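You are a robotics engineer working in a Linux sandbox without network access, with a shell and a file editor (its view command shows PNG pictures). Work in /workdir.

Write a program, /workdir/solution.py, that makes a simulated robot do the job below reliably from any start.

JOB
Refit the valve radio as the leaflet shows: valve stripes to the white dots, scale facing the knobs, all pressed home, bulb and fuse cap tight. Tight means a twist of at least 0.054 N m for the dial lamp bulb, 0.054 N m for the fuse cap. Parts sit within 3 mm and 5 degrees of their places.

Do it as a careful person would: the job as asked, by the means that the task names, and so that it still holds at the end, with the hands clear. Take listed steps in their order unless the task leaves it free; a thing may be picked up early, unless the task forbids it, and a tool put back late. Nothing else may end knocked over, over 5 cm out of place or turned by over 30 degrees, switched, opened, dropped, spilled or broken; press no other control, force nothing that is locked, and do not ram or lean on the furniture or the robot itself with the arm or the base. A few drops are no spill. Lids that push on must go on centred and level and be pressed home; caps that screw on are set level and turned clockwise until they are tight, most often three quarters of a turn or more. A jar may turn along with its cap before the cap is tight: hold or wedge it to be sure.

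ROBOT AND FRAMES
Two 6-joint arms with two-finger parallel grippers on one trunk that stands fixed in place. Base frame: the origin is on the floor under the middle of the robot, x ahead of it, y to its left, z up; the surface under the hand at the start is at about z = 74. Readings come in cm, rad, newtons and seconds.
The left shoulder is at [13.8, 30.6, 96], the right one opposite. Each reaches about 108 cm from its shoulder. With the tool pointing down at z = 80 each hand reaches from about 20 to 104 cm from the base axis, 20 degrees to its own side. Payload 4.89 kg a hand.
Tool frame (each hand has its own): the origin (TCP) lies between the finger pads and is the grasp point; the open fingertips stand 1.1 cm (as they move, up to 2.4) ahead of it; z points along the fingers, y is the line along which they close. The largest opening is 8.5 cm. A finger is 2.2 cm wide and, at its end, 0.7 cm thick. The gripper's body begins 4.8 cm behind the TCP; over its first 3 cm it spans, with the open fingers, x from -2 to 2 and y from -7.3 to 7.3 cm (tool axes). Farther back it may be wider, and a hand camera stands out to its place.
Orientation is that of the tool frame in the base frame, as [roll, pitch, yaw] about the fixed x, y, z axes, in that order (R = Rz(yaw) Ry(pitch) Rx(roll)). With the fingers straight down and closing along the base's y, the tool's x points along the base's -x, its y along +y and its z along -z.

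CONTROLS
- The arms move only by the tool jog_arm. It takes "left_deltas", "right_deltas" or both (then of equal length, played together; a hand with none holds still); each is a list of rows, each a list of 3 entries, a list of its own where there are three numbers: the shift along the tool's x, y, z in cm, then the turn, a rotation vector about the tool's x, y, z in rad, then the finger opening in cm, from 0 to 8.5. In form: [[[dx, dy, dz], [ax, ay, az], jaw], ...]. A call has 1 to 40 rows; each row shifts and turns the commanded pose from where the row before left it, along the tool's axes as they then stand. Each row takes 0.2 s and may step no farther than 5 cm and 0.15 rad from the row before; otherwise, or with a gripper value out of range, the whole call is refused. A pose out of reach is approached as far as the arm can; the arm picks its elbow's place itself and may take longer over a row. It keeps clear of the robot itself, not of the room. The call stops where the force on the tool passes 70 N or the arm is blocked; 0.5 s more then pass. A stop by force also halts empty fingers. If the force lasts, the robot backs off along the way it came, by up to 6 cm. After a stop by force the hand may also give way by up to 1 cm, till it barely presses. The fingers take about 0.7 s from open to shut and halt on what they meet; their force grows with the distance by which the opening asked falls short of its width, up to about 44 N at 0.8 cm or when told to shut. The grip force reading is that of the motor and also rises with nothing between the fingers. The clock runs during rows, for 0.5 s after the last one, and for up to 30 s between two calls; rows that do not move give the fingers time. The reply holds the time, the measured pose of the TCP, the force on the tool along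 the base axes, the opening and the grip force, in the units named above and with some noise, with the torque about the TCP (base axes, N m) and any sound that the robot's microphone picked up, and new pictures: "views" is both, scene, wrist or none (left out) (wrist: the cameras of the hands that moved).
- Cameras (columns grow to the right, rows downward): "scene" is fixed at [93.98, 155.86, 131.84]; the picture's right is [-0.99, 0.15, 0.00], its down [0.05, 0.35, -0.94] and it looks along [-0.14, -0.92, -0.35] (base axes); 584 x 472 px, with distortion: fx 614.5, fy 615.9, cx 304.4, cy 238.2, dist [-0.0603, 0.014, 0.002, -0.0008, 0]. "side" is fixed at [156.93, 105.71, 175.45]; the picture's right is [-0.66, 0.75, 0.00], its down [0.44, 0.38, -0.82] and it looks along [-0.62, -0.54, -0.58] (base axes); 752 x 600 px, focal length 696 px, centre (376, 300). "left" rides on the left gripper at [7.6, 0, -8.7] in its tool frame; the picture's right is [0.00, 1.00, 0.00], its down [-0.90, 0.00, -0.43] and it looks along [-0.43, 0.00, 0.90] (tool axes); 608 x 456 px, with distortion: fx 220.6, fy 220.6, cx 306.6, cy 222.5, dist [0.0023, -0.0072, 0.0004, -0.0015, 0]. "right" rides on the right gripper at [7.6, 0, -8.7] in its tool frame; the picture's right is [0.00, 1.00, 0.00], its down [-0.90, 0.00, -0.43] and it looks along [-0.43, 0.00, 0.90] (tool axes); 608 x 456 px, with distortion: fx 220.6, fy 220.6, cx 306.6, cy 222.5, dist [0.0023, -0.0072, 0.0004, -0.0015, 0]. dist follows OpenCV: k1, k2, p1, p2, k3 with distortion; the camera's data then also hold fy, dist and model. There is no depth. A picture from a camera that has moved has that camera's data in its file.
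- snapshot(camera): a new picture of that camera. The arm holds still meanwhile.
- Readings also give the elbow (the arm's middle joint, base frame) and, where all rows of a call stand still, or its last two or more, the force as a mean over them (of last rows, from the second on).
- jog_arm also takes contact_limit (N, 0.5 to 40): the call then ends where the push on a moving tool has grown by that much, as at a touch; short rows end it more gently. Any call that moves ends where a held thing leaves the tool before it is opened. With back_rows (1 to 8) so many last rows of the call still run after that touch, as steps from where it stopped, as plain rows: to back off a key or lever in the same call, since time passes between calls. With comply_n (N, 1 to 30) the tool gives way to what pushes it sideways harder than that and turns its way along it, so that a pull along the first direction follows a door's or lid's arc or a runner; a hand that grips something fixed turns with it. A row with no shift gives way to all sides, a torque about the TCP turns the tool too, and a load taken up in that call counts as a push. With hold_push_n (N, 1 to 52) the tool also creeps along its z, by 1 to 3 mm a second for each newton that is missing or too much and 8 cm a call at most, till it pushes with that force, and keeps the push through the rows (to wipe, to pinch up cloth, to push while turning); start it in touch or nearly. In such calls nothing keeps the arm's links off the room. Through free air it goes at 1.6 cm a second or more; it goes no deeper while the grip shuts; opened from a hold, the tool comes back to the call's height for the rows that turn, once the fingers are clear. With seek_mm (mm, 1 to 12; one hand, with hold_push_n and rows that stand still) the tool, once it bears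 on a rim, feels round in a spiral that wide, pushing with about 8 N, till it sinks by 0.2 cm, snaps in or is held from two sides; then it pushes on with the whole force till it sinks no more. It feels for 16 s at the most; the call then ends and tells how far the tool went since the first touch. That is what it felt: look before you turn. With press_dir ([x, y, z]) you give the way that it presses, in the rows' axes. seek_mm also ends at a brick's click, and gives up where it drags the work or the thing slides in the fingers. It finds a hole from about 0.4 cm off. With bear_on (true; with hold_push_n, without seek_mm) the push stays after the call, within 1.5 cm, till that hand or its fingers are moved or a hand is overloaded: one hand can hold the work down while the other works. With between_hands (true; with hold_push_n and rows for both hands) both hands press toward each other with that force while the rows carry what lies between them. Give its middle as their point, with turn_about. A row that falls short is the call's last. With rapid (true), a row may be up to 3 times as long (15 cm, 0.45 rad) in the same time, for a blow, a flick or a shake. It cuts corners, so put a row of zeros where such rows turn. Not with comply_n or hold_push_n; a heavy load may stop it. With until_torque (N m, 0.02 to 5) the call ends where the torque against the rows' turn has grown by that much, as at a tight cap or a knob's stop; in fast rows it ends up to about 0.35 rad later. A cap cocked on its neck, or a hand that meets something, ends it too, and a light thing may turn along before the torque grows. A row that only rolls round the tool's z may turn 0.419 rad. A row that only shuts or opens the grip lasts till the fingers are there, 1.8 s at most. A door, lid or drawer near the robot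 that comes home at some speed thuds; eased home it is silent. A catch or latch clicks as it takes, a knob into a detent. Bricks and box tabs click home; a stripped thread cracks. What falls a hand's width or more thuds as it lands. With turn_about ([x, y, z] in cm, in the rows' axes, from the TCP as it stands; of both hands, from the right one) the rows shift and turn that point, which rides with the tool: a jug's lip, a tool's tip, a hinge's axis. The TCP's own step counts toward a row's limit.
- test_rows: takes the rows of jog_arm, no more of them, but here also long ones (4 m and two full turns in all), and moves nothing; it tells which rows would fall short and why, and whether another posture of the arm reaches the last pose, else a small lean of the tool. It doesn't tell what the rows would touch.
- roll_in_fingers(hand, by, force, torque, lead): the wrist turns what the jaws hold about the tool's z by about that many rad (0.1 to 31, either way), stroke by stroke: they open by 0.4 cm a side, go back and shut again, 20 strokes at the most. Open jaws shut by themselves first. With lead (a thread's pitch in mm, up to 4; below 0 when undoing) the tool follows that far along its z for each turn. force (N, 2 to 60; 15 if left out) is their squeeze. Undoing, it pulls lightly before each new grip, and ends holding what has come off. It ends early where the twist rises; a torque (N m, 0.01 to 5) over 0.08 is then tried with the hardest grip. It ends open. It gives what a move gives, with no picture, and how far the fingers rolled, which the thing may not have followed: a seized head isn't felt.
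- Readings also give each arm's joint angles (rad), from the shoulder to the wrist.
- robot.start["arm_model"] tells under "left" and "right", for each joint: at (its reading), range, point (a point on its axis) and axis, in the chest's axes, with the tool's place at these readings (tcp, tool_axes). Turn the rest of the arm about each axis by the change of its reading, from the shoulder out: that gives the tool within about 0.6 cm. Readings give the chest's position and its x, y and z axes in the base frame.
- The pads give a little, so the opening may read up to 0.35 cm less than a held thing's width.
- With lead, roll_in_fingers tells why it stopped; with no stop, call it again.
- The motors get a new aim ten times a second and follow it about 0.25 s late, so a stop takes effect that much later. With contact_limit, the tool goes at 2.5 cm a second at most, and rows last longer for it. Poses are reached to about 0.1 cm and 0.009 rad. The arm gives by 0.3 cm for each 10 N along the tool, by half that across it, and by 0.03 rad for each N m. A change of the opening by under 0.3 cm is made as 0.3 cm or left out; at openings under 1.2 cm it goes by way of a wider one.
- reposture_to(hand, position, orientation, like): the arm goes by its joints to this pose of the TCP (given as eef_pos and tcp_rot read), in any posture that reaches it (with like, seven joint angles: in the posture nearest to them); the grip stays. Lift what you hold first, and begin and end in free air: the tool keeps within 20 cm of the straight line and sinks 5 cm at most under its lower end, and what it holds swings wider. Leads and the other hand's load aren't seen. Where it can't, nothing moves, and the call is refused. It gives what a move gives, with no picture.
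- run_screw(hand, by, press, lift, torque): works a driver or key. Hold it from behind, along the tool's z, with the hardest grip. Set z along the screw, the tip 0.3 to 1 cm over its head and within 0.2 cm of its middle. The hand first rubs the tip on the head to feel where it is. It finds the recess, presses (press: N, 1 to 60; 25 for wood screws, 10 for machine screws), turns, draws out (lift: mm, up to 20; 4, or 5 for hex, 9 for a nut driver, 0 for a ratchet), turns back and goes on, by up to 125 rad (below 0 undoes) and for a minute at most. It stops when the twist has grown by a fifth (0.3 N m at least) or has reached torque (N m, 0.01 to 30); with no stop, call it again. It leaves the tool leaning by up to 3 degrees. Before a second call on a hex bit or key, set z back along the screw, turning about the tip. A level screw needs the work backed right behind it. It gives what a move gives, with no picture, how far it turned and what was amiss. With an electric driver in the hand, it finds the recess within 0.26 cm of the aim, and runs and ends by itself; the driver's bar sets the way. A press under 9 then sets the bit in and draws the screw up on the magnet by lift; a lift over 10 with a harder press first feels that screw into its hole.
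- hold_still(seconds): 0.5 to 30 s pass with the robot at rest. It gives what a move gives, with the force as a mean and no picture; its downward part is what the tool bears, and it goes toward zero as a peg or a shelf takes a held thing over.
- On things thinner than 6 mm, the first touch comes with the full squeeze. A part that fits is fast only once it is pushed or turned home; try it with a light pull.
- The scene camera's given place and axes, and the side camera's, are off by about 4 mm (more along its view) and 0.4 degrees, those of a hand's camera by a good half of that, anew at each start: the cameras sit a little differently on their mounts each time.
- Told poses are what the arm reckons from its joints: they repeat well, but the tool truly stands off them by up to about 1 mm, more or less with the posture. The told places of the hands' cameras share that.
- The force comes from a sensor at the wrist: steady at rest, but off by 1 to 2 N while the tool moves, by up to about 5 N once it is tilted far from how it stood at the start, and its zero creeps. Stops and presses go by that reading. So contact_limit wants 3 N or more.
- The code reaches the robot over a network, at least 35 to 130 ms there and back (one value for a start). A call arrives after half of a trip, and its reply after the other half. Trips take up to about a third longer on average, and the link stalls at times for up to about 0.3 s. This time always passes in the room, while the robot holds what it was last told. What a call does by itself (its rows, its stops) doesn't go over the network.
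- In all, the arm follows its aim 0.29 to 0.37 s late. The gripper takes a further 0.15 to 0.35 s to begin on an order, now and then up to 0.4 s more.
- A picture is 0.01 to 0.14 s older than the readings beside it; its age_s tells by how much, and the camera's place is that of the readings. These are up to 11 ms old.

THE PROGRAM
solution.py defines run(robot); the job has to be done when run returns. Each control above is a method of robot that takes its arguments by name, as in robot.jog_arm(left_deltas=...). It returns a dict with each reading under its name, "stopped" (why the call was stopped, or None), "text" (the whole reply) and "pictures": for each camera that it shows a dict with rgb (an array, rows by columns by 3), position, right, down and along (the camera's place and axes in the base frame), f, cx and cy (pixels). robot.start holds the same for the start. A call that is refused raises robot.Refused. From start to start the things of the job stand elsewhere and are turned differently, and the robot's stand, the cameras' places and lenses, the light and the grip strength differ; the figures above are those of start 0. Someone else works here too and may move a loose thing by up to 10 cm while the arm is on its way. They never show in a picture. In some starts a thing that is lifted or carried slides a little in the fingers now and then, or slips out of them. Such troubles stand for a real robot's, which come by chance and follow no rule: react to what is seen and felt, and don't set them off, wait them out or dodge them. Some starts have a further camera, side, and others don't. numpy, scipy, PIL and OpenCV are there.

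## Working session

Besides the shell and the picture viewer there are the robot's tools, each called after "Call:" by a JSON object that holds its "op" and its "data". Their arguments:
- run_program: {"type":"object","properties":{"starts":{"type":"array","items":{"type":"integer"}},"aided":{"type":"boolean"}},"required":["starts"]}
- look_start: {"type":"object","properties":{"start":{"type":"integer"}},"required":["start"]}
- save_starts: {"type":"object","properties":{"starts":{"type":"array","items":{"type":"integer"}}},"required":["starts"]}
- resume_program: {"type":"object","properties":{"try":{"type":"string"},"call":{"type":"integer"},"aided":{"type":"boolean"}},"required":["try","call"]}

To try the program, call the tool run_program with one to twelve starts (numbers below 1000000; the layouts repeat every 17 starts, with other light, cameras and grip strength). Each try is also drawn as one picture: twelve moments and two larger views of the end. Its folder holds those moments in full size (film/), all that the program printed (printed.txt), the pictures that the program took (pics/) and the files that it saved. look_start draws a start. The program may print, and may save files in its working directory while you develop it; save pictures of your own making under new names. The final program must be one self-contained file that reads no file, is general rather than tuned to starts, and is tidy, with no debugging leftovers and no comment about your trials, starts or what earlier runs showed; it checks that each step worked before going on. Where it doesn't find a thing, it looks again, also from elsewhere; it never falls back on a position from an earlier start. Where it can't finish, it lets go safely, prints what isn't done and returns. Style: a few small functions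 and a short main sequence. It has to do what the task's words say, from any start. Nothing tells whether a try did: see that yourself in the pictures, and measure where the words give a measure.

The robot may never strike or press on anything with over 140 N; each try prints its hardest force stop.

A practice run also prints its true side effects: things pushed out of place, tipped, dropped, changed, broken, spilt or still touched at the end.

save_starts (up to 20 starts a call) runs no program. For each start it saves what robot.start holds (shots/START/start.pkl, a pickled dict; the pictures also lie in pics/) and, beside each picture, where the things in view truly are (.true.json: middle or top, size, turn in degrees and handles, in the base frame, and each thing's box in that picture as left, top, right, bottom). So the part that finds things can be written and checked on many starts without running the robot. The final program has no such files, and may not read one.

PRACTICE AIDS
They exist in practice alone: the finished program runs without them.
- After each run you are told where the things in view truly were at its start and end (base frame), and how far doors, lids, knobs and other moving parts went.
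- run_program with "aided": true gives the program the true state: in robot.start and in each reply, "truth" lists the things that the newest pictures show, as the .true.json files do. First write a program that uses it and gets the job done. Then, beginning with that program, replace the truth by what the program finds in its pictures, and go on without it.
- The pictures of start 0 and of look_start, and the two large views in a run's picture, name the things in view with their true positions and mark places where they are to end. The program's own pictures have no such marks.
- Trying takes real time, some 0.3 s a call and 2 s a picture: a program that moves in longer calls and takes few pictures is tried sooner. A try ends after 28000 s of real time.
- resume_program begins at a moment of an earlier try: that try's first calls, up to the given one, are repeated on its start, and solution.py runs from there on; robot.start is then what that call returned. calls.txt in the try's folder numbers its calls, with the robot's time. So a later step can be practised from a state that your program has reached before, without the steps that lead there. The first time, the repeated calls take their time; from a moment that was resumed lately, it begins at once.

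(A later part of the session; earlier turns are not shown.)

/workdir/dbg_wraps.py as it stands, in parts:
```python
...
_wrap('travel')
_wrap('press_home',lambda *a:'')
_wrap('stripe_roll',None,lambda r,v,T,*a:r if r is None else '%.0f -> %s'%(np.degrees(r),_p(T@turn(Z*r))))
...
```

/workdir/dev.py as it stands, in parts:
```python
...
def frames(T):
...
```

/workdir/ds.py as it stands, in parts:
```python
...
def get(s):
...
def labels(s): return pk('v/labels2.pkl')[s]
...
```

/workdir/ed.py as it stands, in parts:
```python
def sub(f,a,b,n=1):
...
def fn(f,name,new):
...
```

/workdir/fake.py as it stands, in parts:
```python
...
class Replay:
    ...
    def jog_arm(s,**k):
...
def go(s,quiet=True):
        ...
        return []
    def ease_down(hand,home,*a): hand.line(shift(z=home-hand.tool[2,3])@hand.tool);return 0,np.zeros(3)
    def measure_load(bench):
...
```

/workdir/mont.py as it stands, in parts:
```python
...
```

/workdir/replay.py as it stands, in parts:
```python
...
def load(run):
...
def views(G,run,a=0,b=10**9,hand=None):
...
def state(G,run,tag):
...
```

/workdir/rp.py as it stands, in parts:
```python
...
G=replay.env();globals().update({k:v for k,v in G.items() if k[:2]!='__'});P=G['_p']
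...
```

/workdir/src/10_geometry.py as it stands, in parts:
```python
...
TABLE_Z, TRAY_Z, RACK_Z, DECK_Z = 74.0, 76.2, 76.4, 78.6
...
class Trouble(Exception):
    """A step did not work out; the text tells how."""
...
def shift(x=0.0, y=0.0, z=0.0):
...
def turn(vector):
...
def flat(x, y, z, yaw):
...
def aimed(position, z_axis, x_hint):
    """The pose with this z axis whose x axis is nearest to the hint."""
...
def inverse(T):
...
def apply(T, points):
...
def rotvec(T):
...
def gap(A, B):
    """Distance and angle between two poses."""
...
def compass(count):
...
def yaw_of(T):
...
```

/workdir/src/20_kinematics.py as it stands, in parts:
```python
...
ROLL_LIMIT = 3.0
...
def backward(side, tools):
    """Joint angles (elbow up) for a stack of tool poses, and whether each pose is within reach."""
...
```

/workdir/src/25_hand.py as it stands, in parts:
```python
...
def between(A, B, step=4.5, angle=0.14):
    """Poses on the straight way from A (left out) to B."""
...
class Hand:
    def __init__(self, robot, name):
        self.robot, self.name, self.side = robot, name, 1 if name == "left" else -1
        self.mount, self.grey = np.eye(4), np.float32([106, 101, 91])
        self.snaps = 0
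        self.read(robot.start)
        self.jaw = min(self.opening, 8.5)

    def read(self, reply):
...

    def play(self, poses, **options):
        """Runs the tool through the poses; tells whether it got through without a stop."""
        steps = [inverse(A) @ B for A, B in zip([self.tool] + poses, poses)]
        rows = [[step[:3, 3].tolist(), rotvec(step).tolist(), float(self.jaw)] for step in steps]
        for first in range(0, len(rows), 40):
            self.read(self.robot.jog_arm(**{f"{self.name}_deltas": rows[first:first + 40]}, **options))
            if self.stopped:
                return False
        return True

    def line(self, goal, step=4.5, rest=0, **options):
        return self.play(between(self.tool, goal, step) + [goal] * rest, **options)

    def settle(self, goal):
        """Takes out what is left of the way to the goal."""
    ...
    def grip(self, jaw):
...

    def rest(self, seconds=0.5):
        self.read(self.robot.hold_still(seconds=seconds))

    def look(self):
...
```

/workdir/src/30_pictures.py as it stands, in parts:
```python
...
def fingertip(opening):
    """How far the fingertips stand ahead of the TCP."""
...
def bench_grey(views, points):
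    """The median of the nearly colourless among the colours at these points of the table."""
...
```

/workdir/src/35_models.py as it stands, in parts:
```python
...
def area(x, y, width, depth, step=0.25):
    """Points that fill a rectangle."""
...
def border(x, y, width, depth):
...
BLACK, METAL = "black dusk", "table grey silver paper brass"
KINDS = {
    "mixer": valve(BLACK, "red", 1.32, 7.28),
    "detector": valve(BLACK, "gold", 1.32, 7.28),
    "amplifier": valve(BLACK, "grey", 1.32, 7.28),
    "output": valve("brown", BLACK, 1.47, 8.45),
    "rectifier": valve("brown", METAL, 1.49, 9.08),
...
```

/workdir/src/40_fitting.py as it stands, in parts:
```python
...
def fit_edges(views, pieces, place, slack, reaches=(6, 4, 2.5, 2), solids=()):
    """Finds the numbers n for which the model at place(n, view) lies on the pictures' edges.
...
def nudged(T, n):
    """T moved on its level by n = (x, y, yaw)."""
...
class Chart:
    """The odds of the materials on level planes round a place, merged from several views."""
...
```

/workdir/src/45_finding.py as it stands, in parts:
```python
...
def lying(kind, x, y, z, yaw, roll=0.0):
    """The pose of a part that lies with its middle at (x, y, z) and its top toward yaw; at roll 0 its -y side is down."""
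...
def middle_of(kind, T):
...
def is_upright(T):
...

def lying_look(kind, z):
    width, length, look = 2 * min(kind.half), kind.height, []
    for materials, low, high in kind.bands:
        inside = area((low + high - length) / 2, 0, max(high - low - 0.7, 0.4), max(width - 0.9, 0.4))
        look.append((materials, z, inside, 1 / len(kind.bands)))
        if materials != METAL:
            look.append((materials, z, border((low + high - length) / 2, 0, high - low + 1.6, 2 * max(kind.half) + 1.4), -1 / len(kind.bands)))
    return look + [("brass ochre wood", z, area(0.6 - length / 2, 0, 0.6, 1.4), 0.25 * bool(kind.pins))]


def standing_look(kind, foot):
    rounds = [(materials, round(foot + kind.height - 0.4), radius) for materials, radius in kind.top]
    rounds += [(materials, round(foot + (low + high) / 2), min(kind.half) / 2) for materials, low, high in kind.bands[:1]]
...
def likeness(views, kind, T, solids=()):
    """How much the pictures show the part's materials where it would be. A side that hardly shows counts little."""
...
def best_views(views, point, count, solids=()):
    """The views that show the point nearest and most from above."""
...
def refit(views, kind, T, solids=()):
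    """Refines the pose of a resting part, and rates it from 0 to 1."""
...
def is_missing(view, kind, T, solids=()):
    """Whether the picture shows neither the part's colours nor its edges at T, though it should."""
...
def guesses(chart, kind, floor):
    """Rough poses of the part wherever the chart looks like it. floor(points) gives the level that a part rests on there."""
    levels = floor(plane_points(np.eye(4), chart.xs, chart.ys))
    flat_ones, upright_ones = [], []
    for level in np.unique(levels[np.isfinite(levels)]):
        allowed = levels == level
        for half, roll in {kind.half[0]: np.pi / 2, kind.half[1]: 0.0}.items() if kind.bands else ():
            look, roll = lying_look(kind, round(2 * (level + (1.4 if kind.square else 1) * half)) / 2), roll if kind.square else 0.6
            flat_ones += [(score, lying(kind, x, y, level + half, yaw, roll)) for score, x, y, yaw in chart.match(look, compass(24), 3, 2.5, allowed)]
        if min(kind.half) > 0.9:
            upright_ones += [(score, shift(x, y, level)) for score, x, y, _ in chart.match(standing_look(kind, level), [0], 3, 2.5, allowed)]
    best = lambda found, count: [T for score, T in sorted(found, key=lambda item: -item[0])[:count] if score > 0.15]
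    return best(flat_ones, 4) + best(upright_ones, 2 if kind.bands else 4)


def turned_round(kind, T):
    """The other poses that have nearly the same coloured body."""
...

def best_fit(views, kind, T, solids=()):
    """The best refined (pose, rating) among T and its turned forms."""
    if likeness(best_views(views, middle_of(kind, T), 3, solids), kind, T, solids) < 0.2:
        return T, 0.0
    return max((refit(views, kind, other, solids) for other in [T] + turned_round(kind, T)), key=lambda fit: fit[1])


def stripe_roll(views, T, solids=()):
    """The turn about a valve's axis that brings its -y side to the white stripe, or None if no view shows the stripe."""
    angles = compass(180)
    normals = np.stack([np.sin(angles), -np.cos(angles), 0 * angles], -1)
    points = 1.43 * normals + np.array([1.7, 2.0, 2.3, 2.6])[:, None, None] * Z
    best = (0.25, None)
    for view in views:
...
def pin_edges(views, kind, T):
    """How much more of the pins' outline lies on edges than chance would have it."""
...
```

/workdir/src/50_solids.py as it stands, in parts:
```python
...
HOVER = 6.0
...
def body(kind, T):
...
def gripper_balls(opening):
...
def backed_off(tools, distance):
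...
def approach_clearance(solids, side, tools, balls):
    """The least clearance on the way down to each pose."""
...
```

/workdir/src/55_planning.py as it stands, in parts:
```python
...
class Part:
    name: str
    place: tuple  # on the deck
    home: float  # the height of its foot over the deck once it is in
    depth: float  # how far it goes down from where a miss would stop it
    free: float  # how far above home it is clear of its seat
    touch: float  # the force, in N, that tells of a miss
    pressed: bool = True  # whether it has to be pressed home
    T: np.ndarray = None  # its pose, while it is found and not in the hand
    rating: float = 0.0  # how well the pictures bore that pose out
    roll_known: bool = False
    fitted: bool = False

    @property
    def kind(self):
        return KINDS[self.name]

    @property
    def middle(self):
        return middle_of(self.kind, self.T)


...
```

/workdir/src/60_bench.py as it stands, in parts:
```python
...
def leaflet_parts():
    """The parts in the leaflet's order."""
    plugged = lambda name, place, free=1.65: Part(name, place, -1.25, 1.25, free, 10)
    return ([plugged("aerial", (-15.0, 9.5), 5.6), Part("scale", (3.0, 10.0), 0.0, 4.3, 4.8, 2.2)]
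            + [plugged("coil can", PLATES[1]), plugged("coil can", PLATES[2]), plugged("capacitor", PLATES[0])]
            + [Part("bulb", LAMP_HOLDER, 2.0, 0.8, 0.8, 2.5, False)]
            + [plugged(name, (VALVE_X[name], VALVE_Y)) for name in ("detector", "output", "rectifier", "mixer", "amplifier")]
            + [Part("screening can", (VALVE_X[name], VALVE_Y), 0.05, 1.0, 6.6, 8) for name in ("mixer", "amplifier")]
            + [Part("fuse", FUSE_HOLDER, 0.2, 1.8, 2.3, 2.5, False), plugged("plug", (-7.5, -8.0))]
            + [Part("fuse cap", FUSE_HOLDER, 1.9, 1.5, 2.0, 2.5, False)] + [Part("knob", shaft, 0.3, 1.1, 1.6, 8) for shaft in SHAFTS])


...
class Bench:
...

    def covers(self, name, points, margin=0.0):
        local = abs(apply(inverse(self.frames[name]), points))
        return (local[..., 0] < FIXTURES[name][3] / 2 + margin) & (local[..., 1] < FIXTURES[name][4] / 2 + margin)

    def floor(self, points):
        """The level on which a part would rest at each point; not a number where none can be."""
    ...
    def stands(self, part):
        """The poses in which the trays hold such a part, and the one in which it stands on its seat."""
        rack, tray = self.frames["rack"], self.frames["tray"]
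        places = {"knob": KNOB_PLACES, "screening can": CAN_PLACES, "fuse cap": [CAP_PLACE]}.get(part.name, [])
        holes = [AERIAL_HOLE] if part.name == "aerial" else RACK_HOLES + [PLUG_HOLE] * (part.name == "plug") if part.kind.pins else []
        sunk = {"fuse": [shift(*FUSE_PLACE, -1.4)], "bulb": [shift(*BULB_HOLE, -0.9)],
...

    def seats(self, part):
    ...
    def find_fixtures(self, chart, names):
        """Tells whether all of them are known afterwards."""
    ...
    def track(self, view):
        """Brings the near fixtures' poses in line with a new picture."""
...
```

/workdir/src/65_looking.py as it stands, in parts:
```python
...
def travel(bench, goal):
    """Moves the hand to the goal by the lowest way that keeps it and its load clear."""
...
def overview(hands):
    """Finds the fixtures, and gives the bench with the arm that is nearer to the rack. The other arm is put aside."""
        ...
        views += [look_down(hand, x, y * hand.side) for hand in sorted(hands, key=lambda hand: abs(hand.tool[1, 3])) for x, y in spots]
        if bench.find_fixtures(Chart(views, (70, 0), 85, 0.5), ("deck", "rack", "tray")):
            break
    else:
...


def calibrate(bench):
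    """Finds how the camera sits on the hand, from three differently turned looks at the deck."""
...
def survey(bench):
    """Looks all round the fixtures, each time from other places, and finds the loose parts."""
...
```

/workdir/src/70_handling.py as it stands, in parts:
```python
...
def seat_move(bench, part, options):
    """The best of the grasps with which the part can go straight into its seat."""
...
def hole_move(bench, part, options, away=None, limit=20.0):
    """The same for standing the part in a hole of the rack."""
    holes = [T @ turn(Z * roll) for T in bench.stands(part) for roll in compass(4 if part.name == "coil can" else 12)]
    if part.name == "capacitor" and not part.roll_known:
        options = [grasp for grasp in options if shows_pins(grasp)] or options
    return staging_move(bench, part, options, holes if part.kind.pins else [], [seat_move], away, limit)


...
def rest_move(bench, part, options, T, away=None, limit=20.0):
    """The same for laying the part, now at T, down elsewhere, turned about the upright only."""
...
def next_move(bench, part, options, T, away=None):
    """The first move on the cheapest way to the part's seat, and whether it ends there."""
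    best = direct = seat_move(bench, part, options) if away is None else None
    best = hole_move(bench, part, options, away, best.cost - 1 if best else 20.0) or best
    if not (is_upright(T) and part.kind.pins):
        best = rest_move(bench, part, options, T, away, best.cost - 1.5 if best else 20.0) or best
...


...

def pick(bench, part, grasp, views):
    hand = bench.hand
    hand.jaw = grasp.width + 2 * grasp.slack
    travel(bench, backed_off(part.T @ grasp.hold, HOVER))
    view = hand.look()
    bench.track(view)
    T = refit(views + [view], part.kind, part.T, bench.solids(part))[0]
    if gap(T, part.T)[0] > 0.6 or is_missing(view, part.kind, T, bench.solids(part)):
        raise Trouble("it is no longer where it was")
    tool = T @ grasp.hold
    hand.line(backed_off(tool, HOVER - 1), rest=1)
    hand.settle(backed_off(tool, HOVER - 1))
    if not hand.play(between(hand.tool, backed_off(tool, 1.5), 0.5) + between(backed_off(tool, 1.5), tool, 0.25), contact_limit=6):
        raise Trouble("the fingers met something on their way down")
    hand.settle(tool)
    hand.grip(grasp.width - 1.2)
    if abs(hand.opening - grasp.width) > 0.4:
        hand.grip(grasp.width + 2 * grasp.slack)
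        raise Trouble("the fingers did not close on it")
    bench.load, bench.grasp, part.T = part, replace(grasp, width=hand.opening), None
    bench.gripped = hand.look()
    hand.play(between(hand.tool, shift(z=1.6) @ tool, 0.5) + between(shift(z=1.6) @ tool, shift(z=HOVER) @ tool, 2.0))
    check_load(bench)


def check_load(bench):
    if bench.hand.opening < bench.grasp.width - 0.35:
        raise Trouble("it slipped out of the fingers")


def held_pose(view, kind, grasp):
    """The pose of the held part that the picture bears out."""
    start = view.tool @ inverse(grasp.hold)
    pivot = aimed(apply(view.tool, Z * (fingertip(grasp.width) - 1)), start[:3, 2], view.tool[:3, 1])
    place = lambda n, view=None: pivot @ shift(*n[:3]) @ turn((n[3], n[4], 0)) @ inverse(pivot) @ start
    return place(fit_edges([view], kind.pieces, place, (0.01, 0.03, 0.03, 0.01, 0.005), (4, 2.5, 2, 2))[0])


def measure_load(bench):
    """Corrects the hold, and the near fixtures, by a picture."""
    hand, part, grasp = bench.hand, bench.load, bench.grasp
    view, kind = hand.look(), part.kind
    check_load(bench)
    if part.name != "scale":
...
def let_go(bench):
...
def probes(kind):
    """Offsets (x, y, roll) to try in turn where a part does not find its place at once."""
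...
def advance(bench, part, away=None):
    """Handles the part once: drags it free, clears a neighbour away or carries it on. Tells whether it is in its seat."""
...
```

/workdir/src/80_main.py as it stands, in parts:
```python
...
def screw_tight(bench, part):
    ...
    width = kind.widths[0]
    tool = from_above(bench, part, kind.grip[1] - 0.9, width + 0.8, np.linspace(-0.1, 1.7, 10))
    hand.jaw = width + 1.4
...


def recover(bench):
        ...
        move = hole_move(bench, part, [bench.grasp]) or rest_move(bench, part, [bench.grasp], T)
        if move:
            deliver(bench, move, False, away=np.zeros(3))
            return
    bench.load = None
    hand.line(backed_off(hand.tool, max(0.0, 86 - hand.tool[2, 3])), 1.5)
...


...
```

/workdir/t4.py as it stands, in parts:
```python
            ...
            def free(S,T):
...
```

```bash
cd /workdir && cp -r src bak/src_1510 && cat > e1.py <<'E'
from ed import *
# ---- hand
fn('25','.play','''
    def play(self, poses, **options):
        """Runs the tool through the poses; tells whether it got through without a stop."""
        poses = [T for A, B in zip([self.tool] + poses, poses) for T in between(A, B, 4.9, 0.148)]
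        steps = [inverse(A) @ B for A, B in zip([self.tool] + poses, poses)]
        rows = [[step[:3, 3].tolist(), rotvec(step).tolist(), float(self.jaw)] for step in steps]
        for first in range(0, len(rows), 40):
            self.read(self.robot.jog_arm(**{f"{self.name}_deltas": rows[first:first + 40]}, **options))
            if self.stopped:
                return False
        return True
''')
sub('25','''    def rest(self, seconds=0.5):''','''    def roll(self, angle):
        """One stroke of a screwing turn; gives how far the fingers got."""
        self.read(self.robot.roll_in_fingers(hand=self.name, by=angle, force=20, torque=0.07, lead=2))
        return self.reply["fingers rolled"]

    def rest(self, seconds=0.5):''')
# ---- handling
fn('70','pick','''
def pick(bench, part, grasp, views):
    """Lifts the part; tells whether it came free."""
    hand = bench.hand
    hand.jaw = grasp.width + 2 * grasp.slack
    travel(bench, backed_off(part.T @ grasp.hold, HOVER))
    view = hand.look()
    bench.track(view)
    T = refit(views + [view], part.kind, part.T, bench.solids(part))[0]
    if gap(T, part.T)[0] > 0.6 or is_missing(view, part.kind, T, bench.solids(part)):
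        raise Trouble("it is no longer where it was")
    tool = T @ grasp.hold
    hand.line(backed_off(tool, HOVER - 1), rest=1)
    hand.settle(backed_off(tool, HOVER - 1))
    if not hand.play(between(hand.tool, backed_off(tool, 1.5), 0.5) + between(backed_off(tool, 1.5), tool, 0.25), contact_limit=6):
        raise Trouble("the fingers met something on their way down")
    hand.settle(tool)
    hand.grip(grasp.width - 1.2)
    if abs(hand.opening - grasp.width) > min(0.4, 0.7 * grasp.width):
        hand.grip(grasp.width + 2 * grasp.slack)
        raise Trouble("the fingers did not close on it")
    bench.load, bench.grasp, part.T = part, replace(grasp, width=hand.opening), None
    if not hand.line(shift(z=1.6) @ tool, 0.3, contact_limit=10) and bench.is_holding():
        hand.line(tool, 0.3, contact_limit=6)
        let_go(bench)
        return False
    check_load(bench)
    hand.line(shift(z=HOVER) @ tool, 2.0)
    check_load(bench)
    return True
''')
fn('70','check_load','''
def check_load(bench):
    if not bench.is_holding():
        raise Trouble("it slipped out of the fingers")
''')
sub('60','''    def covers(self''','''    def is_holding(self):
        left = "left the tool" in (self.hand.stopped or "")
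        return self.load is not None and not left and self.hand.opening > max(self.grasp.width - 0.35, self.grasp.width / 2)

    def covers(self''')
fn('70','held_pose','''
def held_pose(view, kind, grasp):
    """The pose of the held part that the picture bears out. It may have slid or swung between the pads."""
    start = view.tool @ inverse(grasp.hold)
    pivot = aimed(apply(view.tool, Z * (fingertip(grasp.width) - 1)), start[:3, 2], view.tool[:3, 1])
    slips = [shift(0, y, z) for y, z in ((0.35, 0), (-0.35, 0), (0, 0.35), (0, -0.35), (0, -0.7), (0, -1.1), (0.5, -0.5), (-0.5, -0.5))]
    fits = []
    for slip in [np.eye(4)] + slips + [turn(X * angle) for angle in (0.15, -0.15)]:
        place = lambda n, view=None: pivot @ slip @ shift(*n[:3]) @ turn((n[3], n[4], 0)) @ inverse(pivot) @ start
        n, share = fit_edges([view], kind.pieces, place, (0.01, 0.03, 0.03, 0.01, 0.005), (4, 2.5, 2, 2))
        fits.append((share - 0.1 * bool(fits), place(n)))
    return max(fits, key=lambda fit: fit[0])[1]
''')
fn('70','ease_down','''
def give_way(hand, force, torque, axis):
    """A small level move that eases the side force on the tool, and the twist about the upright through the point axis."""
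    sideways = (0.02 * force[:2] * (abs(force[:2]) > 0.8)).clip(-0.08, 0.08)
    if axis is None:
        return shift(*sideways)
    twist = torque[2] + np.cross(hand.tool[:3, 3] - axis, force)[2] / 100
    twisted = abs(twist) > 0.04 + 0.1 * np.hypot(*hand.tool[:2, 2])
    return shift(*axis) @ flat(*sideways, 0, np.clip(0.1 * twist * twisted, -0.02, 0.02)) @ shift(*-axis)


def ease_down(hand, home, depth, touch, push, axis=None):
    """Lowers the tool toward the height home, giving way, till the force is touch or, once it is well in, push.

    Gives the height over home at which it ends, and the way from the TCP to where it then bears."""
    hand.rest()
    force0, torque0, snaps = hand.force, hand.torque, hand.snaps
    for count in range(70):
        force, height = hand.force - force0, hand.tool[2, 3] - home
        limit = np.interp(depth - height, (0.05, 0.15, 0.45), (touch, max(touch, min(push, 18)), push))
        room = height if height < depth - 0.45 else height - depth
        if force[2] > limit or height < -0.7 or hand.snaps > snaps and force[2] > 10:
            break
        eased = give_way(hand, force, hand.torque - torque0, axis) @ hand.tool
        if force[2] < 1.5 and room > 0.6:
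            hand.line(shift(z=0.3 - room) @ eased, 0.2, rest=1, contact_limit=4)
        else:
            strained = count < 30 and (gap(eased, hand.tool)[1] > 0.01 or np.linalg.norm(force[:2]) > 4)
            hand.line(shift(z=-0.03 if strained else -np.clip(0.025 * (limit + 1 - force[2]), 0.1, 0.25)) @ eased, rest=1)
    lever = 100 * np.cross(Z, hand.torque - torque0) / max(force[2], 1)
    hand.line(shift(z=0.022 * max(0, force[2] - 2)) @ hand.tool)
    return height, lever
''')
fn('70','set_in','''
def set_in(bench, goal, depth, free, touch, push, slack):
    """Feels the held part into the place at goal, till it is within slack of it.

    Where it lands on a rim, it tries away from a caught end, or round about."""
    hand, kind, offset, around = bench.hand, bench.load.kind, np.zeros(3), probes(bench.load.kind)
    pinned = len(kind.pins) > 1 and is_upright(goal)
    for _ in range(len(around) + 1):
        tool = nudged(goal, offset) @ bench.grasp.hold
        hand.line(shift(z=free) @ tool, 1.5, rest=1)
        hand.settle(shift(z=free) @ tool)
        height, lever = ease_down(hand, tool[2, 3], depth, touch, push, nudged(goal, offset)[:3, 3] if pinned else None)
        check_load(bench)
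        if -0.6 < height < slack:
            return
        if pinned and depth + 0.15 < height < free + 0.1:
            goal, height = shift(z=height - depth) @ goal, depth
        hand.line(shift(z=max(0.3, free - height)) @ hand.tool, 0.5)
        if height < depth - 0.45 or not around:
            break
        end = lever @ goal[:3, 0] if kind.half[0] > 5 else 0
        offset = offset - 0.14 * np.sign(end) * goal[:3, 0] if abs(end) > 5 else np.array(around.pop(0))
    raise Trouble("it did not go in")
''')
fn('70','from_above','''
def from_above(bench, part, height, opening, rolls=(0,), tilt=0.0):
    """A roomy tool pose that has the fingertips at this height of the seated part, or None."""
    side, solids = bench.hand.side, bench.solids(*[other for other in bench.parts if other.place == part.place])
    tools = np.array([bench.seats(part)[0] @ flat(0, 0, height, yaw) @ turn(X * (np.pi + tilt)) @ shift(z=-fingertip(opening))
                      for yaw in compass(36)])
    room = np.min([approach_clearance(solids, side, tools @ turn(Z * roll), gripper_balls(opening)) for roll in rolls], 0)
    wrist = backward(side, np.r_[tools, [bench.hand.tool]])[0][:, 5]
    room[wrist[:-1] - max(rolls) < -ROLL_LIMIT] = -1
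    return tools[np.argmax(np.where(room > 0, room.clip(None, 1.0), -9) - 0.05 * abs(wrist[:-1] - wrist[-1]))] if room.max() > 0 else None
''')
fn('70','press_home','')
fn('70','deliver','''
def feel_for(bench, part, move, to_seat):
    """The numbers for set_in: depth, free height, touch and push force, and slack."""
    if to_seat:
        push = part.touch if not part.pressed else 27 if move.hold[2, 2] < -0.8 else 18
        return part.depth, part.free, part.touch, push, min(part.depth - 0.45, 1.0) if part.pressed else 0.4
    sunk = 4.3 if part.name == "scale" else bench.floor(move.goal[None, :3, 3])[0] - move.goal[2, 3]
    return (sunk, sunk + 0.4, 3, 3, min(sunk - 0.45, 1.0)) if sunk > 0.5 else (1, 0.6, 2.2, 2.2, 0.55)


def deliver(bench, move, to_seat, away=None):
    """Takes the held part to the move's goal, or to a better one if it turns out to sit otherwise in the fingers."""
    part, hand, solids = bench.load, bench.hand, bench.solids()
    for _ in range(3):
        frame = "deck" if to_seat else "tray" if bench.covers("tray", move.goal[:3, 3]) else "rack"
        feel, local = feel_for(bench, part, move, to_seat), inverse(bench.frames[frame]) @ move.goal
        travel(bench, shift(z=feel[1] + 1.2) @ move.goal @ bench.grasp.hold)
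        measure_load(bench)
        goal = bench.frames[frame] @ local
        if not part.kind.square and not (to_seat and part.kind.symmetry):
            goal = goal @ turn(Z * yaw_of(move.hold @ inverse(bench.grasp.hold)))
        tool = goal @ bench.grasp.hold
        better = not to_seat and away is None and part.name == "capacitor" and seat_move(bench, part, [bench.grasp])
        room = approach_clearance(solids, hand.side, tool[None], gripper_balls(move.width + 0.6))[0]
        if not better and gap(tool, hand.tool)[1] < 0.3 and room > -0.1:
            set_in(bench, goal, *feel)
            let_go(bench)
            return to_seat
        move, to_seat = next_move(bench, part, [bench.grasp], goal, away)
        if move is None:
            break
    raise Trouble("there is no place to which this hold can take it")
''')
sub('70','''    if move:
        pick(bench, part, move, views)
        return deliver(bench, move, to_seat, away)
''','''    if move and pick(bench, part, move, views):
        return deliver(bench, move, to_seat, away)
    if move and gap(part.T, bench.seats(part)[0])[0] > 1.0:
        raise Trouble("it is held fast")
    if move:
        return True
''')
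sub('70','''holes if part.kind.pins else [], [seat_move]''','''holes, [seat_move]''')
sub('70','''    """The same for standing the part in a hole of the rack."""
    holes = [T @ turn(Z * roll) for T in bench.stands(part) for roll in compass(4 if part.name == "coil can" else 12)]
''','''    """The same for standing the part in one of the trays' places."""
    holes = [T @ turn(Z * roll) for T in bench.stands(part) for roll in compass({"coil can": 4, "scale": 1}.get(part.name, 12))]
''')
sub('70','''    best = hole_move(bench, part, options, away, best.cost - 1 if best else 20.0) or best
    if not''','''    if part.kind.pins or not best and not is_upright(T):
        best = hole_move(bench, part, options, away, best.cost - 1 if best else 20.0) or best
    if not''')
sub('55','''    fitted: bool = False
''','''    screwed: float = 0.0  # how far it has been turned in its thread
    fitted: bool = False
''')
sub('60','''Part("knob", shaft, 0.3, 1.1, 1.6, 8)''','''Part("knob", shaft, 0.4, 1.35, 1.7, 10)''')
sub('60','''"""The poses in which the trays hold such a part, and the one in which it stands on its seat."""''','''"""The poses in which the trays hold such a part."""''')
open('src/80_main.py','w').write('''# ---------------------------------------------------------------- making a part fast, and the main sequence

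def press_home(bench, part):
    """Presses on the part's top with shut fingers."""
    hand, tools = bench.hand, (from_above(bench, part, part.kind.height, 0.0, tilt=tilt) for tilt in (0, 0.15, 0.3))
    tool = next((tool for tool in tools if tool is not None), None)
    if tool is None:
        raise Trouble("the hand has no room over it")
    hand.grip(0.0)
    travel(bench, shift(z=2.5) @ tool)
    hand.line(shift(z=1.3) @ tool, 0.5, rest=1, contact_limit=6)
    snaps = hand.snaps
    height, _ = ease_down(hand, tool[2, 3], 1.5, 15, 45)
    hand.line(shift(z=3) @ tool, 1.0)
    if hand.snaps == snaps and not -0.4 < height < 0.22:
        raise Trouble("it does not sit home")


def final_twist(hand, width):
    """Turns on slowly; tells whether the measured twist got well over what counts as tight."""
    hand.rest()
    zero = hand.torque[2]
    hand.grip(width - 0.3)
    for _ in range(16):
        hand.play([hand.tool @ turn(Z * 0.03)] * 2)
        if hand.torque[2] - zero > 0.1:
            return True
    return False


def screw_tight(bench, part):
    """Screws in the part that rests on its holder, in strokes as long as the room round it allows."""
    hand, kind, width = bench.hand, part.kind, part.kind.widths[0]
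    for stroke in (2.6, 2.0, 1.5, 1.1, 0.7):
        tool = from_above(bench, part, kind.grip[1] - 0.9, width + 1.0, np.arange(-0.1, stroke + 0.6, 0.15))
        if tool is not None:
            break
    else:
        raise Trouble("the hand has no room to turn it")
    hand.jaw = width + 1.2
    travel(bench, shift(z=HOVER) @ tool)
    if likeness([hand.look()], kind, bench.seats(part)[0]) < 0.15:
        raise Trouble("it does not stand on its holder")
    if not hand.line(tool, 1.0, rest=1, contact_limit=6):
        raise Trouble("the fingers met something on their way down")
    hand.settle(tool)
    hand.jaw, tight = width + 0.9, False
    for _ in range(int(34 / stroke)):
        part.screwed += hand.roll(stroke)
        tight = bool(hand.stopped) and part.screwed > 6 and final_twist(hand, width)
        if tight or hand.stopped:
            break
        hand.grip(width + 0.9)
        hand.line(shift(z=hand.tool[2, 3] - tool[2, 3]) @ tool, rest=1)
    hand.grip(width + 1.0)
    hand.line(shift(z=HOVER) @ hand.tool, 2.0)
    if not tight:
        raise Trouble("it did not get tight")


def recover(bench):
    """Gets the hand empty and clear after a step went wrong."""
    hand, part = bench.hand, bench.load
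    hand.rest()
    if bench.is_holding():
        T = hand.tool @ inverse(bench.grasp.hold)
        move = hole_move(bench, part, [bench.grasp]) or rest_move(bench, part, [bench.grasp], T)
        if move is None:
            raise Trouble("there is no place to put it down")
        deliver(bench, move, False, away=np.zeros(3))
        return
    bench.load = None
    hand.line(backed_off(hand.tool, max(0.0, 86 - hand.tool[2, 3])), 1.5)
    if part:
        part.T = lying(part.kind, *hand.tool[:2, 3], TABLE_Z + min(part.kind.half), 0)


def fit(bench, part):
    troubles = 0
    for _ in range(16):
        try:
            if bench.load:
                recover(bench)
            snaps = bench.hand.snaps
            if advance(bench, part):
                if part.name in ("bulb", "fuse cap"):
                    screw_tight(bench, part)
                elif part.pressed and bench.hand.snaps == snaps:
                    press_home(bench, part)
                part.fitted = True
                return
        except Trouble as trouble:
            print(f"{part.name}: {trouble}")
            troubles += 1
            try:
                recover(bench)
                if troubles % 3 == 0:
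                    survey(bench)
            except Trouble as trouble:
                print(f"{part.name}: {trouble}")
    raise Trouble(f"the {part.name} could not be fitted")


def run(robot):
    bench = None
    try:
        bench = overview([Hand(robot, "left"), Hand(robot, "right")])
        calibrate(bench)
        survey(bench)
        for part in bench.parts:
            fit(bench, part)
    except Trouble as trouble:
        print(f"Stopped: {trouble}.")
    if bench:
        bench.hand.line(shift(z=max(0.0, 100 - bench.hand.tool[2, 3])) @ bench.hand.tool)
        print("Not fitted:", ", ".join(part.name for part in bench.parts if not part.fitted) or "nothing")
''')
E
python e1.py; cat ds.py a6.py a9.py; cat fake.py fk.sh
```

```text
"dataset of surveys and close looks, starts 17..33"
from rp import *
import os
KEY={'aerial':'aerial','scale':'scale','coil can':'coil','capacitor':'capac','detector':'detector','output':'output','rectifier':'rectifier','mixer':'mixer','amplifier':'amplifier','plug':'plug','fuse':'mains','screening can':'screening'}
def get(s):
    run=RUN(25 if s<26 else 26,s);b=replay.state(G,run,'end');V=replay.views(G,run,26,99,b.hand)
    sv=[v for n,v in V.items() if n<=41];cv=[v for n,v in V.items() if n>41]
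    truth=replay.load(run)[0][3]['truth']
    return b,sv,cv,truth
def labels(s): return pk('v/labels2.pkl')[s]
if __name__=='__main__':
    out={}
    for s in range(17,34):
        b,sv,cv,truth=get(s);sc=pk(f'v/scene{s-17}.pkl');L=[];msg=[]
        for name,T in sc['parts']:
            k=KINDS[name];T2,r=refit(sv+cv if name!='aerial' else sv,k,T)
            if name in KEY:
                c=min((np.array(t['centre']) for t in truth if KEY[name] in t['name']),key=lambda c:np.linalg.norm(c-middle_of(k,T2)))
                e=np.linalg.norm((c-middle_of(k,T2))[:2])
                if e>.25: msg.append(f'{name} off {e:.2f}')
            else: msg.append(f'{name} {middle_of(k,T2)} r{r:.2f} found {[p.middle for p in b.parts if p.name==name and p.T is not None]}')
            L.append((name,T2))
        used=set()
        for p in b.parts:
            if not any(p.name==n for n,_ in sc['parts']):
                for i,T in enumerate(b.stands(p)):
                    if (p.name,i) not in used: used.add((p.name,i));L.append((p.name,T));break
        out[s]=L
        bad=[p.name+('' if p.T is not None else '(none)') for p in b.parts if p.T is None or not any(n==p.name and np.linalg.norm(middle_of(p.kind,T)-p.middle)<.5 and T[:3,2]@p.T[:3,2]>.97 for n,T in L)]
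        print(s,len(L),msg,'BAD',bad,'spare' in b.frames)
    pickle.dump(out,open('v/labels2.pkl','wb'))
from ds import *
G['_log']=lambda *a:None
for s in map(int,sys.argv[1:]):
    b,sv,cv,truth=get(s);L=labels(s);t0=time.process_time()
    for p in b.parts: p.T=None
    b.find_parts(b.parts,Chart(sv,b.frames['deck'][:3,3],60,1/3),.25);bad=[]
    for p in b.parts:
        if p.T is None: bad.append(p.name+' none');continue
        n,U=min(L,key=lambda e:np.linalg.norm(p.middle-middle_of(KINDS[e[0]],e[1])));d=np.linalg.norm(p.middle-middle_of(KINDS[n],U))
        if n!=p.name or d>.4 or p.T[:3,2]@U[:3,2]<.97: bad.append('%s r%.2f %s on %s %.1f %.1f'%(p.name,p.rating,'U' if is_upright(p.T) else 'L',n,d,p.T[:3,2]@U[:3,2]))
    print(s,bad,'low',[(p.name,round(float(p.rating),2)) for p in b.parts if p.T is not None and p.rating<.4],'cpu%.0f'%(time.process_time()-t0),flush=True)
from ds import *
import collections
R=collections.defaultdict(list)
def pinness(views,k,T):
    pts=apply(T,np.r_[corners(np.linspace(-.8,.8,9),np.linspace(-.8,.8,5),(.3,.6,.9))]);o=[]
    for v in views:
        t=v.tones(v.project(pts));o.append(np.percentile(t[:,2],85)-np.percentile(t[:,2],15))
    return np.mean(o)
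for s in range(17,34):
    b,sv,cv,truth=get(s);L=labels(s)
    for p in b.parts: p.T=None
    for j,(name,T) in enumerate(L):
        if (s,name) in((32,'bulb'),(18,'amplifier')) or is_upright(T): continue
        k=KINDS[name];sol=b.solids()+[body(KINDS[n],U) for i,(n,U) in enumerate(L) if i!=j];m=middle_of(k,T);vs=best_views(cv,m,1,sol)
        T,r=refit(vs,k,T,sol);alts=[]
        for U in turned_round(k,T):
            U,q=refit(vs,k,U,sol)
            if U[:3,2]@T[:3,2]<.9: alts.append((q,'rev',pinness(vs,k,U)))
        if name=='plug':
            U,q=refit(vs,k,shift(*apply(T,Z*2.3)[:2],74),sol);alts+=[(refit(vs,k,V,sol)[1],'up',0) for V in [U]+turned_round(k,U)]
        if name=='bulb': alts.append((refit(vs,k,shift(*apply(T,Z*2)[:2],74),sol)[1],'up',0))
        if len(k.bands)>1:
            for n2 in VALVE_X:
                if n2!=name: alts.append((refit(vs,KINDS[n2],T,sol)[1],n2,0))
        R[name].append((s,r,max(alts),pinness(vs,k,T)))
for n,d in R.items():
    print(n,'min true %.2f'%min(e[1] for e in d),'minpin %.2f'%min(e[3] for e in d),'worst margins',*['(%d %.2f/%.2f vs %.2f %s/%.2f)'%(e[0],e[1],e[3],*e[2]) for e in sorted(d,key=lambda e:e[1]-e[2][0])[:4]])
"kinematic dry run of the planning on the stored scenes"
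from rp import *
import traceback
class Replay:
    class Refused(Exception): pass
    def __init__(s,side):
        s.T=aimed((60,40*side,116),-Z,-X);s.side=side;s.nm='left' if side>0 else 'right';s.jaw=8.5;s.t=0;s.bench=None;s.start=s.rep()
    def rep(s,stop=None):
        n=s.nm;return {'time':s.t,'stopped':stop,n+'_eef_pos':s.T[:3,3],n+'_tcp_rot':Rotation.from_matrix(s.T[:3,:3]).as_euler('xyz'),n+'_opening':s.jaw,n+'_grasp_force':0,n+'_wrist_force':np.zeros(3),n+'_torque':np.zeros(3),'pictures':{},'text':''}
    def jog_arm(s,**k):
        rows=k[s.nm+'_deltas'];assert 1<=len(rows)<=40
        for d,a,j in rows:
            assert np.linalg.norm(d)<=5 and np.linalg.norm(a)<=.15,(d,a)
            s.T=s.T@pose(d,Rotation.from_rotvec(a).as_matrix())
            if not backward(s.side,s.T[None])[1][0]: print('UNREACHABLE ROW',s.T[:3,3])
            s.jaw=j if j>=s.width else s.width
            if j>=s.width: s.width=0
        s.t+=.2*len(rows)+.6
        return s.rep()
    width=0
    def hold_still(s,seconds): s.t+=seconds;return s.rep()
def go(s,quiet=True):
    d=pk(f'v/scene{s}.pkl');side=1 if d['deck'][1,3]>0 else -1
    F=Replay(side);R=G['_Rec'](F);G['_R']=R;hand=Hand(R,F.nm);b=Bench(hand);F.bench=b
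    b.frames=dict(deck=d['deck'],rack=d['rack'],tray=d['tray'],spare=d['spare'],leaflet=d['leaf']);b.bystanders=[post(d['spare'],2.5,y,1.9,6) for y in(-9.2,0,9.2)]
    left=list(d['parts']);used=set()
    for p in b.parts:
        k=[i for i,q in enumerate(left) if q[0]==p.name]
        if k: p.T=left.pop(k[0])[1]
        else:
            for i,T in enumerate(b.stands(p)):
                if (p.name,i) not in used: used.add((p.name,i));p.T=T;break
    feet = [apply(T, patch(0, 0, *FIXTURES[name][3:])) for name, T in b.frames.items()]
    b.rim = cv2.convexHull(np.float32(np.vstack(feet + [part.middle for part in b.parts if part.T is not None])[:, :2]))
    ev=[];log=[]
    if quiet: G['_log']=lambda *a:(log.append(a),ev.append('!'+str(a[2])[:30]) if a[0]=='!!' else 0)
    def inspect(bench,part):
        look_at(bench,part.middle,Z*18)
        if part.kind.square or not part.kind.symmetry or is_upright(part.T)==(part.kind.symmetry==1): part.roll_known=True
        return []
    def ease_down(hand,home,*a): hand.line(shift(z=home-hand.tool[2,3])@hand.tool);return 0,np.zeros(3)
    def measure_load(bench):
        if bench.load.name=='capacitor' and shows_pins(bench.grasp): bench.load.roll_known=True
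    def drag(bench,part,tool,stroke,result):
        hand.jaw=0;travel(bench,shift(z=3)@tool);hand.line(shift(*stroke)@hand.tool);part.T,part.roll_known=shift(*result)@part.T,False;ev.append('drag%.0f'%np.linalg.norm(result))
    def pick(bench,part,grasp,views):
        ev.append('%s%.0f'%(part.name[:3] if part is not cur else '',np.degrees(np.arccos(np.clip(-grasp.hold[2,2],-1,1)))))
        F.width=0;hand.jaw=grasp.width+2*grasp.slack;travel(bench,backed_off(part.T@grasp.hold,HOVER));hand.line(part.T@grasp.hold);F.width=grasp.width;hand.grip(grasp.width-1.2)
        bench.load,bench.grasp,part.T=part,replace(grasp,width=hand.opening),None;hand.line(shift(z=HOVER)@hand.tool)
    Hand.look=lambda s:None;Bench.track=lambda s,v:None
    G.update(inspect=inspect,ease_down=ease_down,measure_load=measure_load,drag=drag,pick=pick,screw_tight=lambda *a:None)
    out=[];t0=time.process_time()
    for cur in b.parts:
        del ev[:]
        try: fit(b,cur)
        except Trouble as e: ev.append('FAIL');cur.T=b.seats(cur)[0];cur.fitted=True;b.load=None
        if ev!=['0']: out.append(cur.name[:3]+':'+','.join(ev[:6]+ev[6:][-1:]))
    print(s,*out,'t%.0f cpu%.0f'%(F.t,time.process_time()-t0),flush=True)
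    return b
G['print']=lambda *a:None if 'again' in str(a) else print(*a)
if __name__=='__main__':
    for s in sys.argv[1:]:
        try: go(int(s.strip('v')),'v' not in s)
        except Exception: traceback.print_exc()
export OMP_NUM_THREADS=1; timeout 560 python fake.py 0 1 2 3 4 5 6 7 > v/o1.txt 2>&1 & 
timeout 560 python fake.py 8 9 10 11 12 13 14 15 16 > v/o2.txt 2>&1; wait; cat v/o1.txt v/o2.txt | sed 's/!the [a-z ]* could not[a-z ]*,//g'
```

```bash
cd /workdir && cat > e2.py <<'E'
from ed import *
sub('70','''        hand.line(shift(z=free) @ tool, 1.5, rest=1)
        hand.settle(shift(z=free) @ tool)
        height, lever = ease_down(hand, tool[2, 3], depth, touch, push, nudged(goal, offset)[:3, 3] if pinned else None)
''','''        if hand.line(shift(z=free) @ tool, 1.5, rest=1, contact_limit=6):
            hand.settle(shift(z=free) @ tool)
        else:
            hand.line(shift(z=0.4) @ hand.tool)
        height, lever = ease_down(hand, tool[2, 3], depth, touch, push, nudged(goal, offset)[:3, 3] if pinned else None)
''')
sub('70','depth + 0.15 < height < free + 0.1','depth + 0.15 < height < depth + 1.3')
E
python e2.py; cat > b1.py <<'E'
from rp import *
G['_log']=lambda *a:None
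for run in sorted(glob.glob('runs/025*')+glob.glob('runs/026*')+glob.glob('runs/028*')):
    L=replay.load(run)
    class H: mount=np.eye(4);grey=np.float32([106,101,91])
    V=replay.views(G,run,0,13);side={n:kw['camera'] for n,name,kw,d in L if name=='snapshot'}
    try: b=replay.state(G,run,'end');fg,nm=b.hand.grey,b.hand.name
    except Exception: fg,nm=np.ones(3),'left'
    vs=[v for n,v in V.items() if side[n]==nm][:2]
    pts=area(70,30*(1 if nm=='left' else -1),50,60,1.0)+Z*74
    g=bench_grey(vs,pts)
    print(run[5:],len(V),fg,g/fg)
E
python b1.py
```

```text
025_start17 4 [108.07  99.78  86.81] [1.14 1.15 1.14]
025_start18 4 [103.57  96.58  85.  ] [1.07 1.07 1.06]
025_start19 4 [110.03  99.73  86.86] [1.12 1.13 1.12]
025_start20 4 [120.66 120.48 110.05] [1.17 1.17 1.16]
025_start21 4 [108.29 103.02  93.23] [1.06 1.06 1.06]
025_start22 4 [109.2  103.61  92.22] [1.03 1.03 1.03]
025_start23 4 [111.58 103.64  91.58] [1.13 1.13 1.13]
025_start24 4 [120.78 114.54 104.27] [1.06 1.07 1.07]
025_start25 4 [109.38 110.77 102.35] [1.09 1.09 1.08]
026_start26 4 [122.97 120.59 110.  ] [0.92 0.92 0.93]
026_start27 4 [109.14 103.9   93.14] [1.03 1.04 1.03]
026_start28 4 [104.52  97.06  85.47] [1.07 1.08 1.07]
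026_start29 4 [108.84 107.06  99.14] [1.06 1.06 1.06]
026_start30 4 [128.04 116.07 105.25] [1.12 1.13 1.12]
026_start31 4 [106.87 101.69  92.97] [1.1  1.11 1.09]
026_start32 4 [111.03 101.32  88.79] [1.07 1.08 1.07]
026_start33 4 [89.67 85.39 77.63] [1.18 1.19 1.18]
028_start11 4 [121.61 113.13 101.05] [0.99 1.   1.  ]
028_start12 4 [110.1  104.05  95.61] [1.07 1.08 1.07]
028_start14 4 [100.66  95.67  87.5 ] [1.07 1.08 1.07]
028_start2 4 [116.57 110.58  99.18] [1.09 1.1  1.09]
028_start3 4 [1. 1. 1.] [127.75 117.3  102.12]
028_start4 4 [124.15 119.75 108.8 ] [0.99 1.   0.99]
028_start8 4 [124.32 114.99 102.31] [1.07 1.07 1.06]
028_start9 4 [92.07 89.82 81.92] [0.96 0.97 0.97]
```

```bash
cd /workdir && cat > e3.py <<'E'
from ed import *
sub('65','''        if bench.find_fixtures(Chart(views, (70, 0)''','''        for hand in hands:
            hand.grey = 0.93 * bench_grey([view for view in views if view.hand is hand], area(70, 30 * hand.side, 50, 60, 1.0) + TABLE_Z * Z)
        if bench.find_fixtures(Chart(views, (70, 0)''')
sub('25','''        self.mount, self.grey = np.eye(4), np.float32([106, 101, 91])''','''        self.mount, self.grey = np.eye(4), None''')
fn('45','lying_look','''
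def lying_look(kind, z):
    """Bare metal is much like the table and counts little."""
    width, length, look = 2 * min(kind.half), kind.height, []
    coloured = [band for band in kind.bands if band[0] != METAL]
    for materials, low, high in kind.bands:
        inside = area((low + high - length) / 2, 0, max(high - low - 0.7, 0.4), max(width - 0.9, 0.4))
        look.append((materials, z, inside, 0.2 if materials == METAL else 1 / len(coloured)))
    for materials, low, high in coloured:
        look.append((materials, z, border((low + high - length) / 2, 0, high - low + 1.6, 2 * max(kind.half) + 1.4), -1 / len(coloured)))
    return look + [("brass ochre wood", z, area(0.6 - length / 2, 0, 0.6, 1.4), 0.15 * bool(kind.pins))]
''')
sub('45','compass(24), 3, 2.5, allowed)]','compass(24), 5, 2.5, allowed)]')
sub('45','best(flat_ones, 4)','best(flat_ones, 6)')
fn('45','best_fit','''
def best_fit(views, kind, T, solids=()):
    """The best refined (pose, rating) among T and its turned forms. Between near equals the pins decide."""
    views = best_views(views, middle_of(kind, T), 3, solids)
    if likeness(views, kind, T, solids) < 0.2:
        return T, 0.0
    fits = sorted((refit(views, kind, other, solids) for other in [T] + turned_round(kind, T)), key=lambda fit: -fit[1])
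    rivals = [fit for fit in fits[:2] if fit[1] > 0.7 * fits[0][1]]
    if len(rivals) < 2 or not kind.pins or rivals[0][0][:3, 2] @ rivals[1][0][:3, 2] > -0.9:
        return fits[0]
    rolls = (0,) if kind.square else compass(12)[:12 // kind.symmetry]
    return max(rivals, key=lambda fit: max(pin_edges(views, kind, fit[0] @ turn(Z * roll)) for roll in rolls))[0], fits[0][1]
''')
E
python e3.py; export OMP_NUM_THREADS=1; (timeout 570 python a6.py 17 18 19 20 21 22 23 24 > v/o1.txt 2>&1 &  timeout 570 python a6.py 25 26 27 28 29 30 31 32 33 > v/o2.txt 2>&1; wait); cat v/o1.txt v/o2.txt
```

```text
17 [] low [] cpu22
18 ['coil can r0.55 L on coil can 1.3 -1.0', 'rectifier r0.29 L on rectifier 0.7 1.0'] low [('detector', 0.27), ('rectifier', 0.29)] cpu22
19 ['bulb r0.48 L on bulb 0.9 -1.0'] low [] cpu17
20 ['bulb none'] low [('coil can', 0.34)] cpu22
21 [] low [] cpu22
22 ['coil can none', 'rectifier none'] low [] cpu22
23 ['rectifier r0.46 L on rectifier 4.5 -1.0'] low [] cpu22
24 ['coil can r0.30 L on coil can 1.5 -1.0', 'capacitor r0.74 L on capacitor 1.3 -1.0', 'bulb none'] low [('coil can', 0.3)] cpu24
25 ['bulb r0.38 L on bulb 0.4 0.8', 'rectifier r0.32 L on coil can 9.3 1.0'] low [('bulb', 0.38), ('rectifier', 0.32)] cpu21
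26 ['coil can r0.39 L on coil can 1.4 -1.0'] low [('coil can', 0.39)] cpu16
27 ['coil can r0.55 L on coil can 1.3 -1.0'] low [] cpu19
28 [] low [] cpu22
29 [] low [] cpu17
30 [] low [] cpu19
31 [] low [] cpu24
32 ['bulb none'] low [] cpu20
33 ['coil can r0.48 L on coil can 1.4 -1.0'] low [] cpu24
```

```bash
cd /workdir && cat > a10.py <<'E'
from ds import *
G['_log']=lambda *a:None
for s in range(17,34):
    b,sv,cv,truth=get(s);L=labels(s);out=[]
    for p in b.parts: p.T=None
    for j,(name,T) in enumerate(L):
        if name not in('coil can','capacitor','rectifier','plug','aerial') or is_upright(T): continue
        k=KINDS[name];sol=b.solids()+[body(KINDS[n],U) for i,(n,U) in enumerate(L) if i!=j];m=middle_of(k,T)
        if name in('rectifier','aerial','plug'): continue
        o=name[:3]
        for tag,V in(('s',sv),('c',cv)):
            vs=best_views(V,m,3 if tag=='s' else 2,sol)
            f=[refit(vs,k,U,sol) for U in [T]+turned_round(k,T)]
            rolls = (0,) if k.square else compass(12)[:12 // k.symmetry]
            pe=[max(pin_edges(vs,k,U@turn(Z*r)) for r in rolls) for U,_ in f]
            o+=' %s[%.2f/%.2f %.0f/%.0f]%s'%(tag,f[0][1],f[1][1],*pe,'R'*int(f[1][1]>f[0][1])+'P'*int(pe[1]>pe[0]))
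        out.append(o)
    print(s,' | '.join(out))
E
python a10.py
```

```text
17 coi s[0.57/0.45 14/-13] c[0.24/0.61 28/-38]R | coi s[0.74/0.64 9/-19] c[0.55/0.41 64/-22] | cap s[0.71/0.53 22/-13] c[0.86/0.68 44/-11]
18 coi s[0.63/0.52 27/-26] c[0.62/0.45 34/-27] | coi s[0.22/0.70 13/-17]R c[0.50/0.36 19/-40] | cap s[0.88/0.78 8/-10] c[0.84/0.63 22/-22]
19 coi s[0.68/0.53 22/-20] c[0.59/0.13 47/-30] | cap s[0.90/0.20 33/-12] c[0.93/0.22 35/-10]
20 coi s[0.70/0.58 18/-35] c[0.59/0.40 27/-34] | cap s[0.81/0.72 12/-17] c[0.95/0.75 43/-13]
21 coi s[0.79/0.13 32/-4] c[0.53/0.45 23/-30] | coi s[0.66/0.60 35/-20] c[0.51/0.43 22/-39] | cap s[0.84/0.75 6/-12] c[0.63/0.65 6/-15]R
22 coi s[0.12/0.51 14/-7]R c[0.60/0.47 41/-21] | coi s[0.82/0.36 31/-12] c[0.71/0.53 36/-39] | cap s[0.55/0.72 12/-15]R c[0.88/0.67 17/-25]
23 coi s[0.80/0.71 36/-25] c[0.78/0.69 53/-26] | coi s[0.75/0.59 20/-19] c[0.70/0.50 25/-34] | cap s[0.92/0.74 15/-13] c[0.88/0.74 26/-8]
24 coi s[0.73/0.61 28/-24] c[0.49/0.45 44/-33] | coi s[0.20/0.37 19/-21]R c[0.47/0.30 41/-50] | cap s[0.28/0.79 28/-11]R c[0.89/0.82 20/-10]
25 coi s[0.82/0.73 38/-10] c[0.48/0.47 17/-20] | coi s[0.74/0.16 55/-15] c[0.71/0.60 31/-37] | cap s[0.95/0.62 37/-11] c[0.93/0.72 34/-19]
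26 coi s[0.82/0.69 23/-18] c[0.51/0.36 34/-40] | coi s[0.12/0.45 5/-14]R c[0.83/0.74 22/-17] | cap s[0.79/0.27 20/-8] c[0.82/0.72 46/-8]
27 coi s[0.36/0.59 19/-28]R c[0.57/0.40 31/-47] | coi s[0.72/0.16 21/-15] c[0.73/0.49 23/-18] | cap s[0.86/0.74 24/-13] c[0.75/0.63 37/-16]
28 coi s[0.67/0.56 37/-20] c[0.63/0.48 25/-30] | coi s[0.62/0.52 25/-31] c[0.59/0.45 27/-44] | cap s[0.96/0.78 25/-10] c[0.96/0.76 42/-12]
29 coi s[0.63/0.50 29/-20] c[0.61/0.51 50/-18] | coi s[0.59/0.50 12/-17] c[0.60/0.50 58/-24]
30 coi s[0.59/0.48 20/-28] c[0.55/0.39 28/-37] | coi s[0.70/0.23 42/-23] c[0.60/0.58 60/-21] | cap s[0.92/0.65 7/-11] c[0.89/0.68 19/-22]
31 coi s[0.79/0.30 39/-14] c[0.85/0.68 57/-26] | coi s[0.74/0.13 36/-20] c[0.65/0.47 34/-36] | cap s[0.93/0.80 24/-4] c[0.92/0.73 21/-15]
32 coi s[0.67/0.57 23/-26] c[0.73/0.56 24/-24] | coi s[0.69/0.57 36/-24] c[0.57/0.40 26/-36] | cap s[0.95/0.37 38/-9] c[0.93/0.22 32/-7]
33 coi s[0.35/0.49 4/-22]R c[0.62/0.47 64/-30] | coi s[0.70/0.40 9/-15] c[0.61/0.45 55/-21] | cap s[0.90/0.78 26/-10] c[0.92/0.74 25/-16]
```

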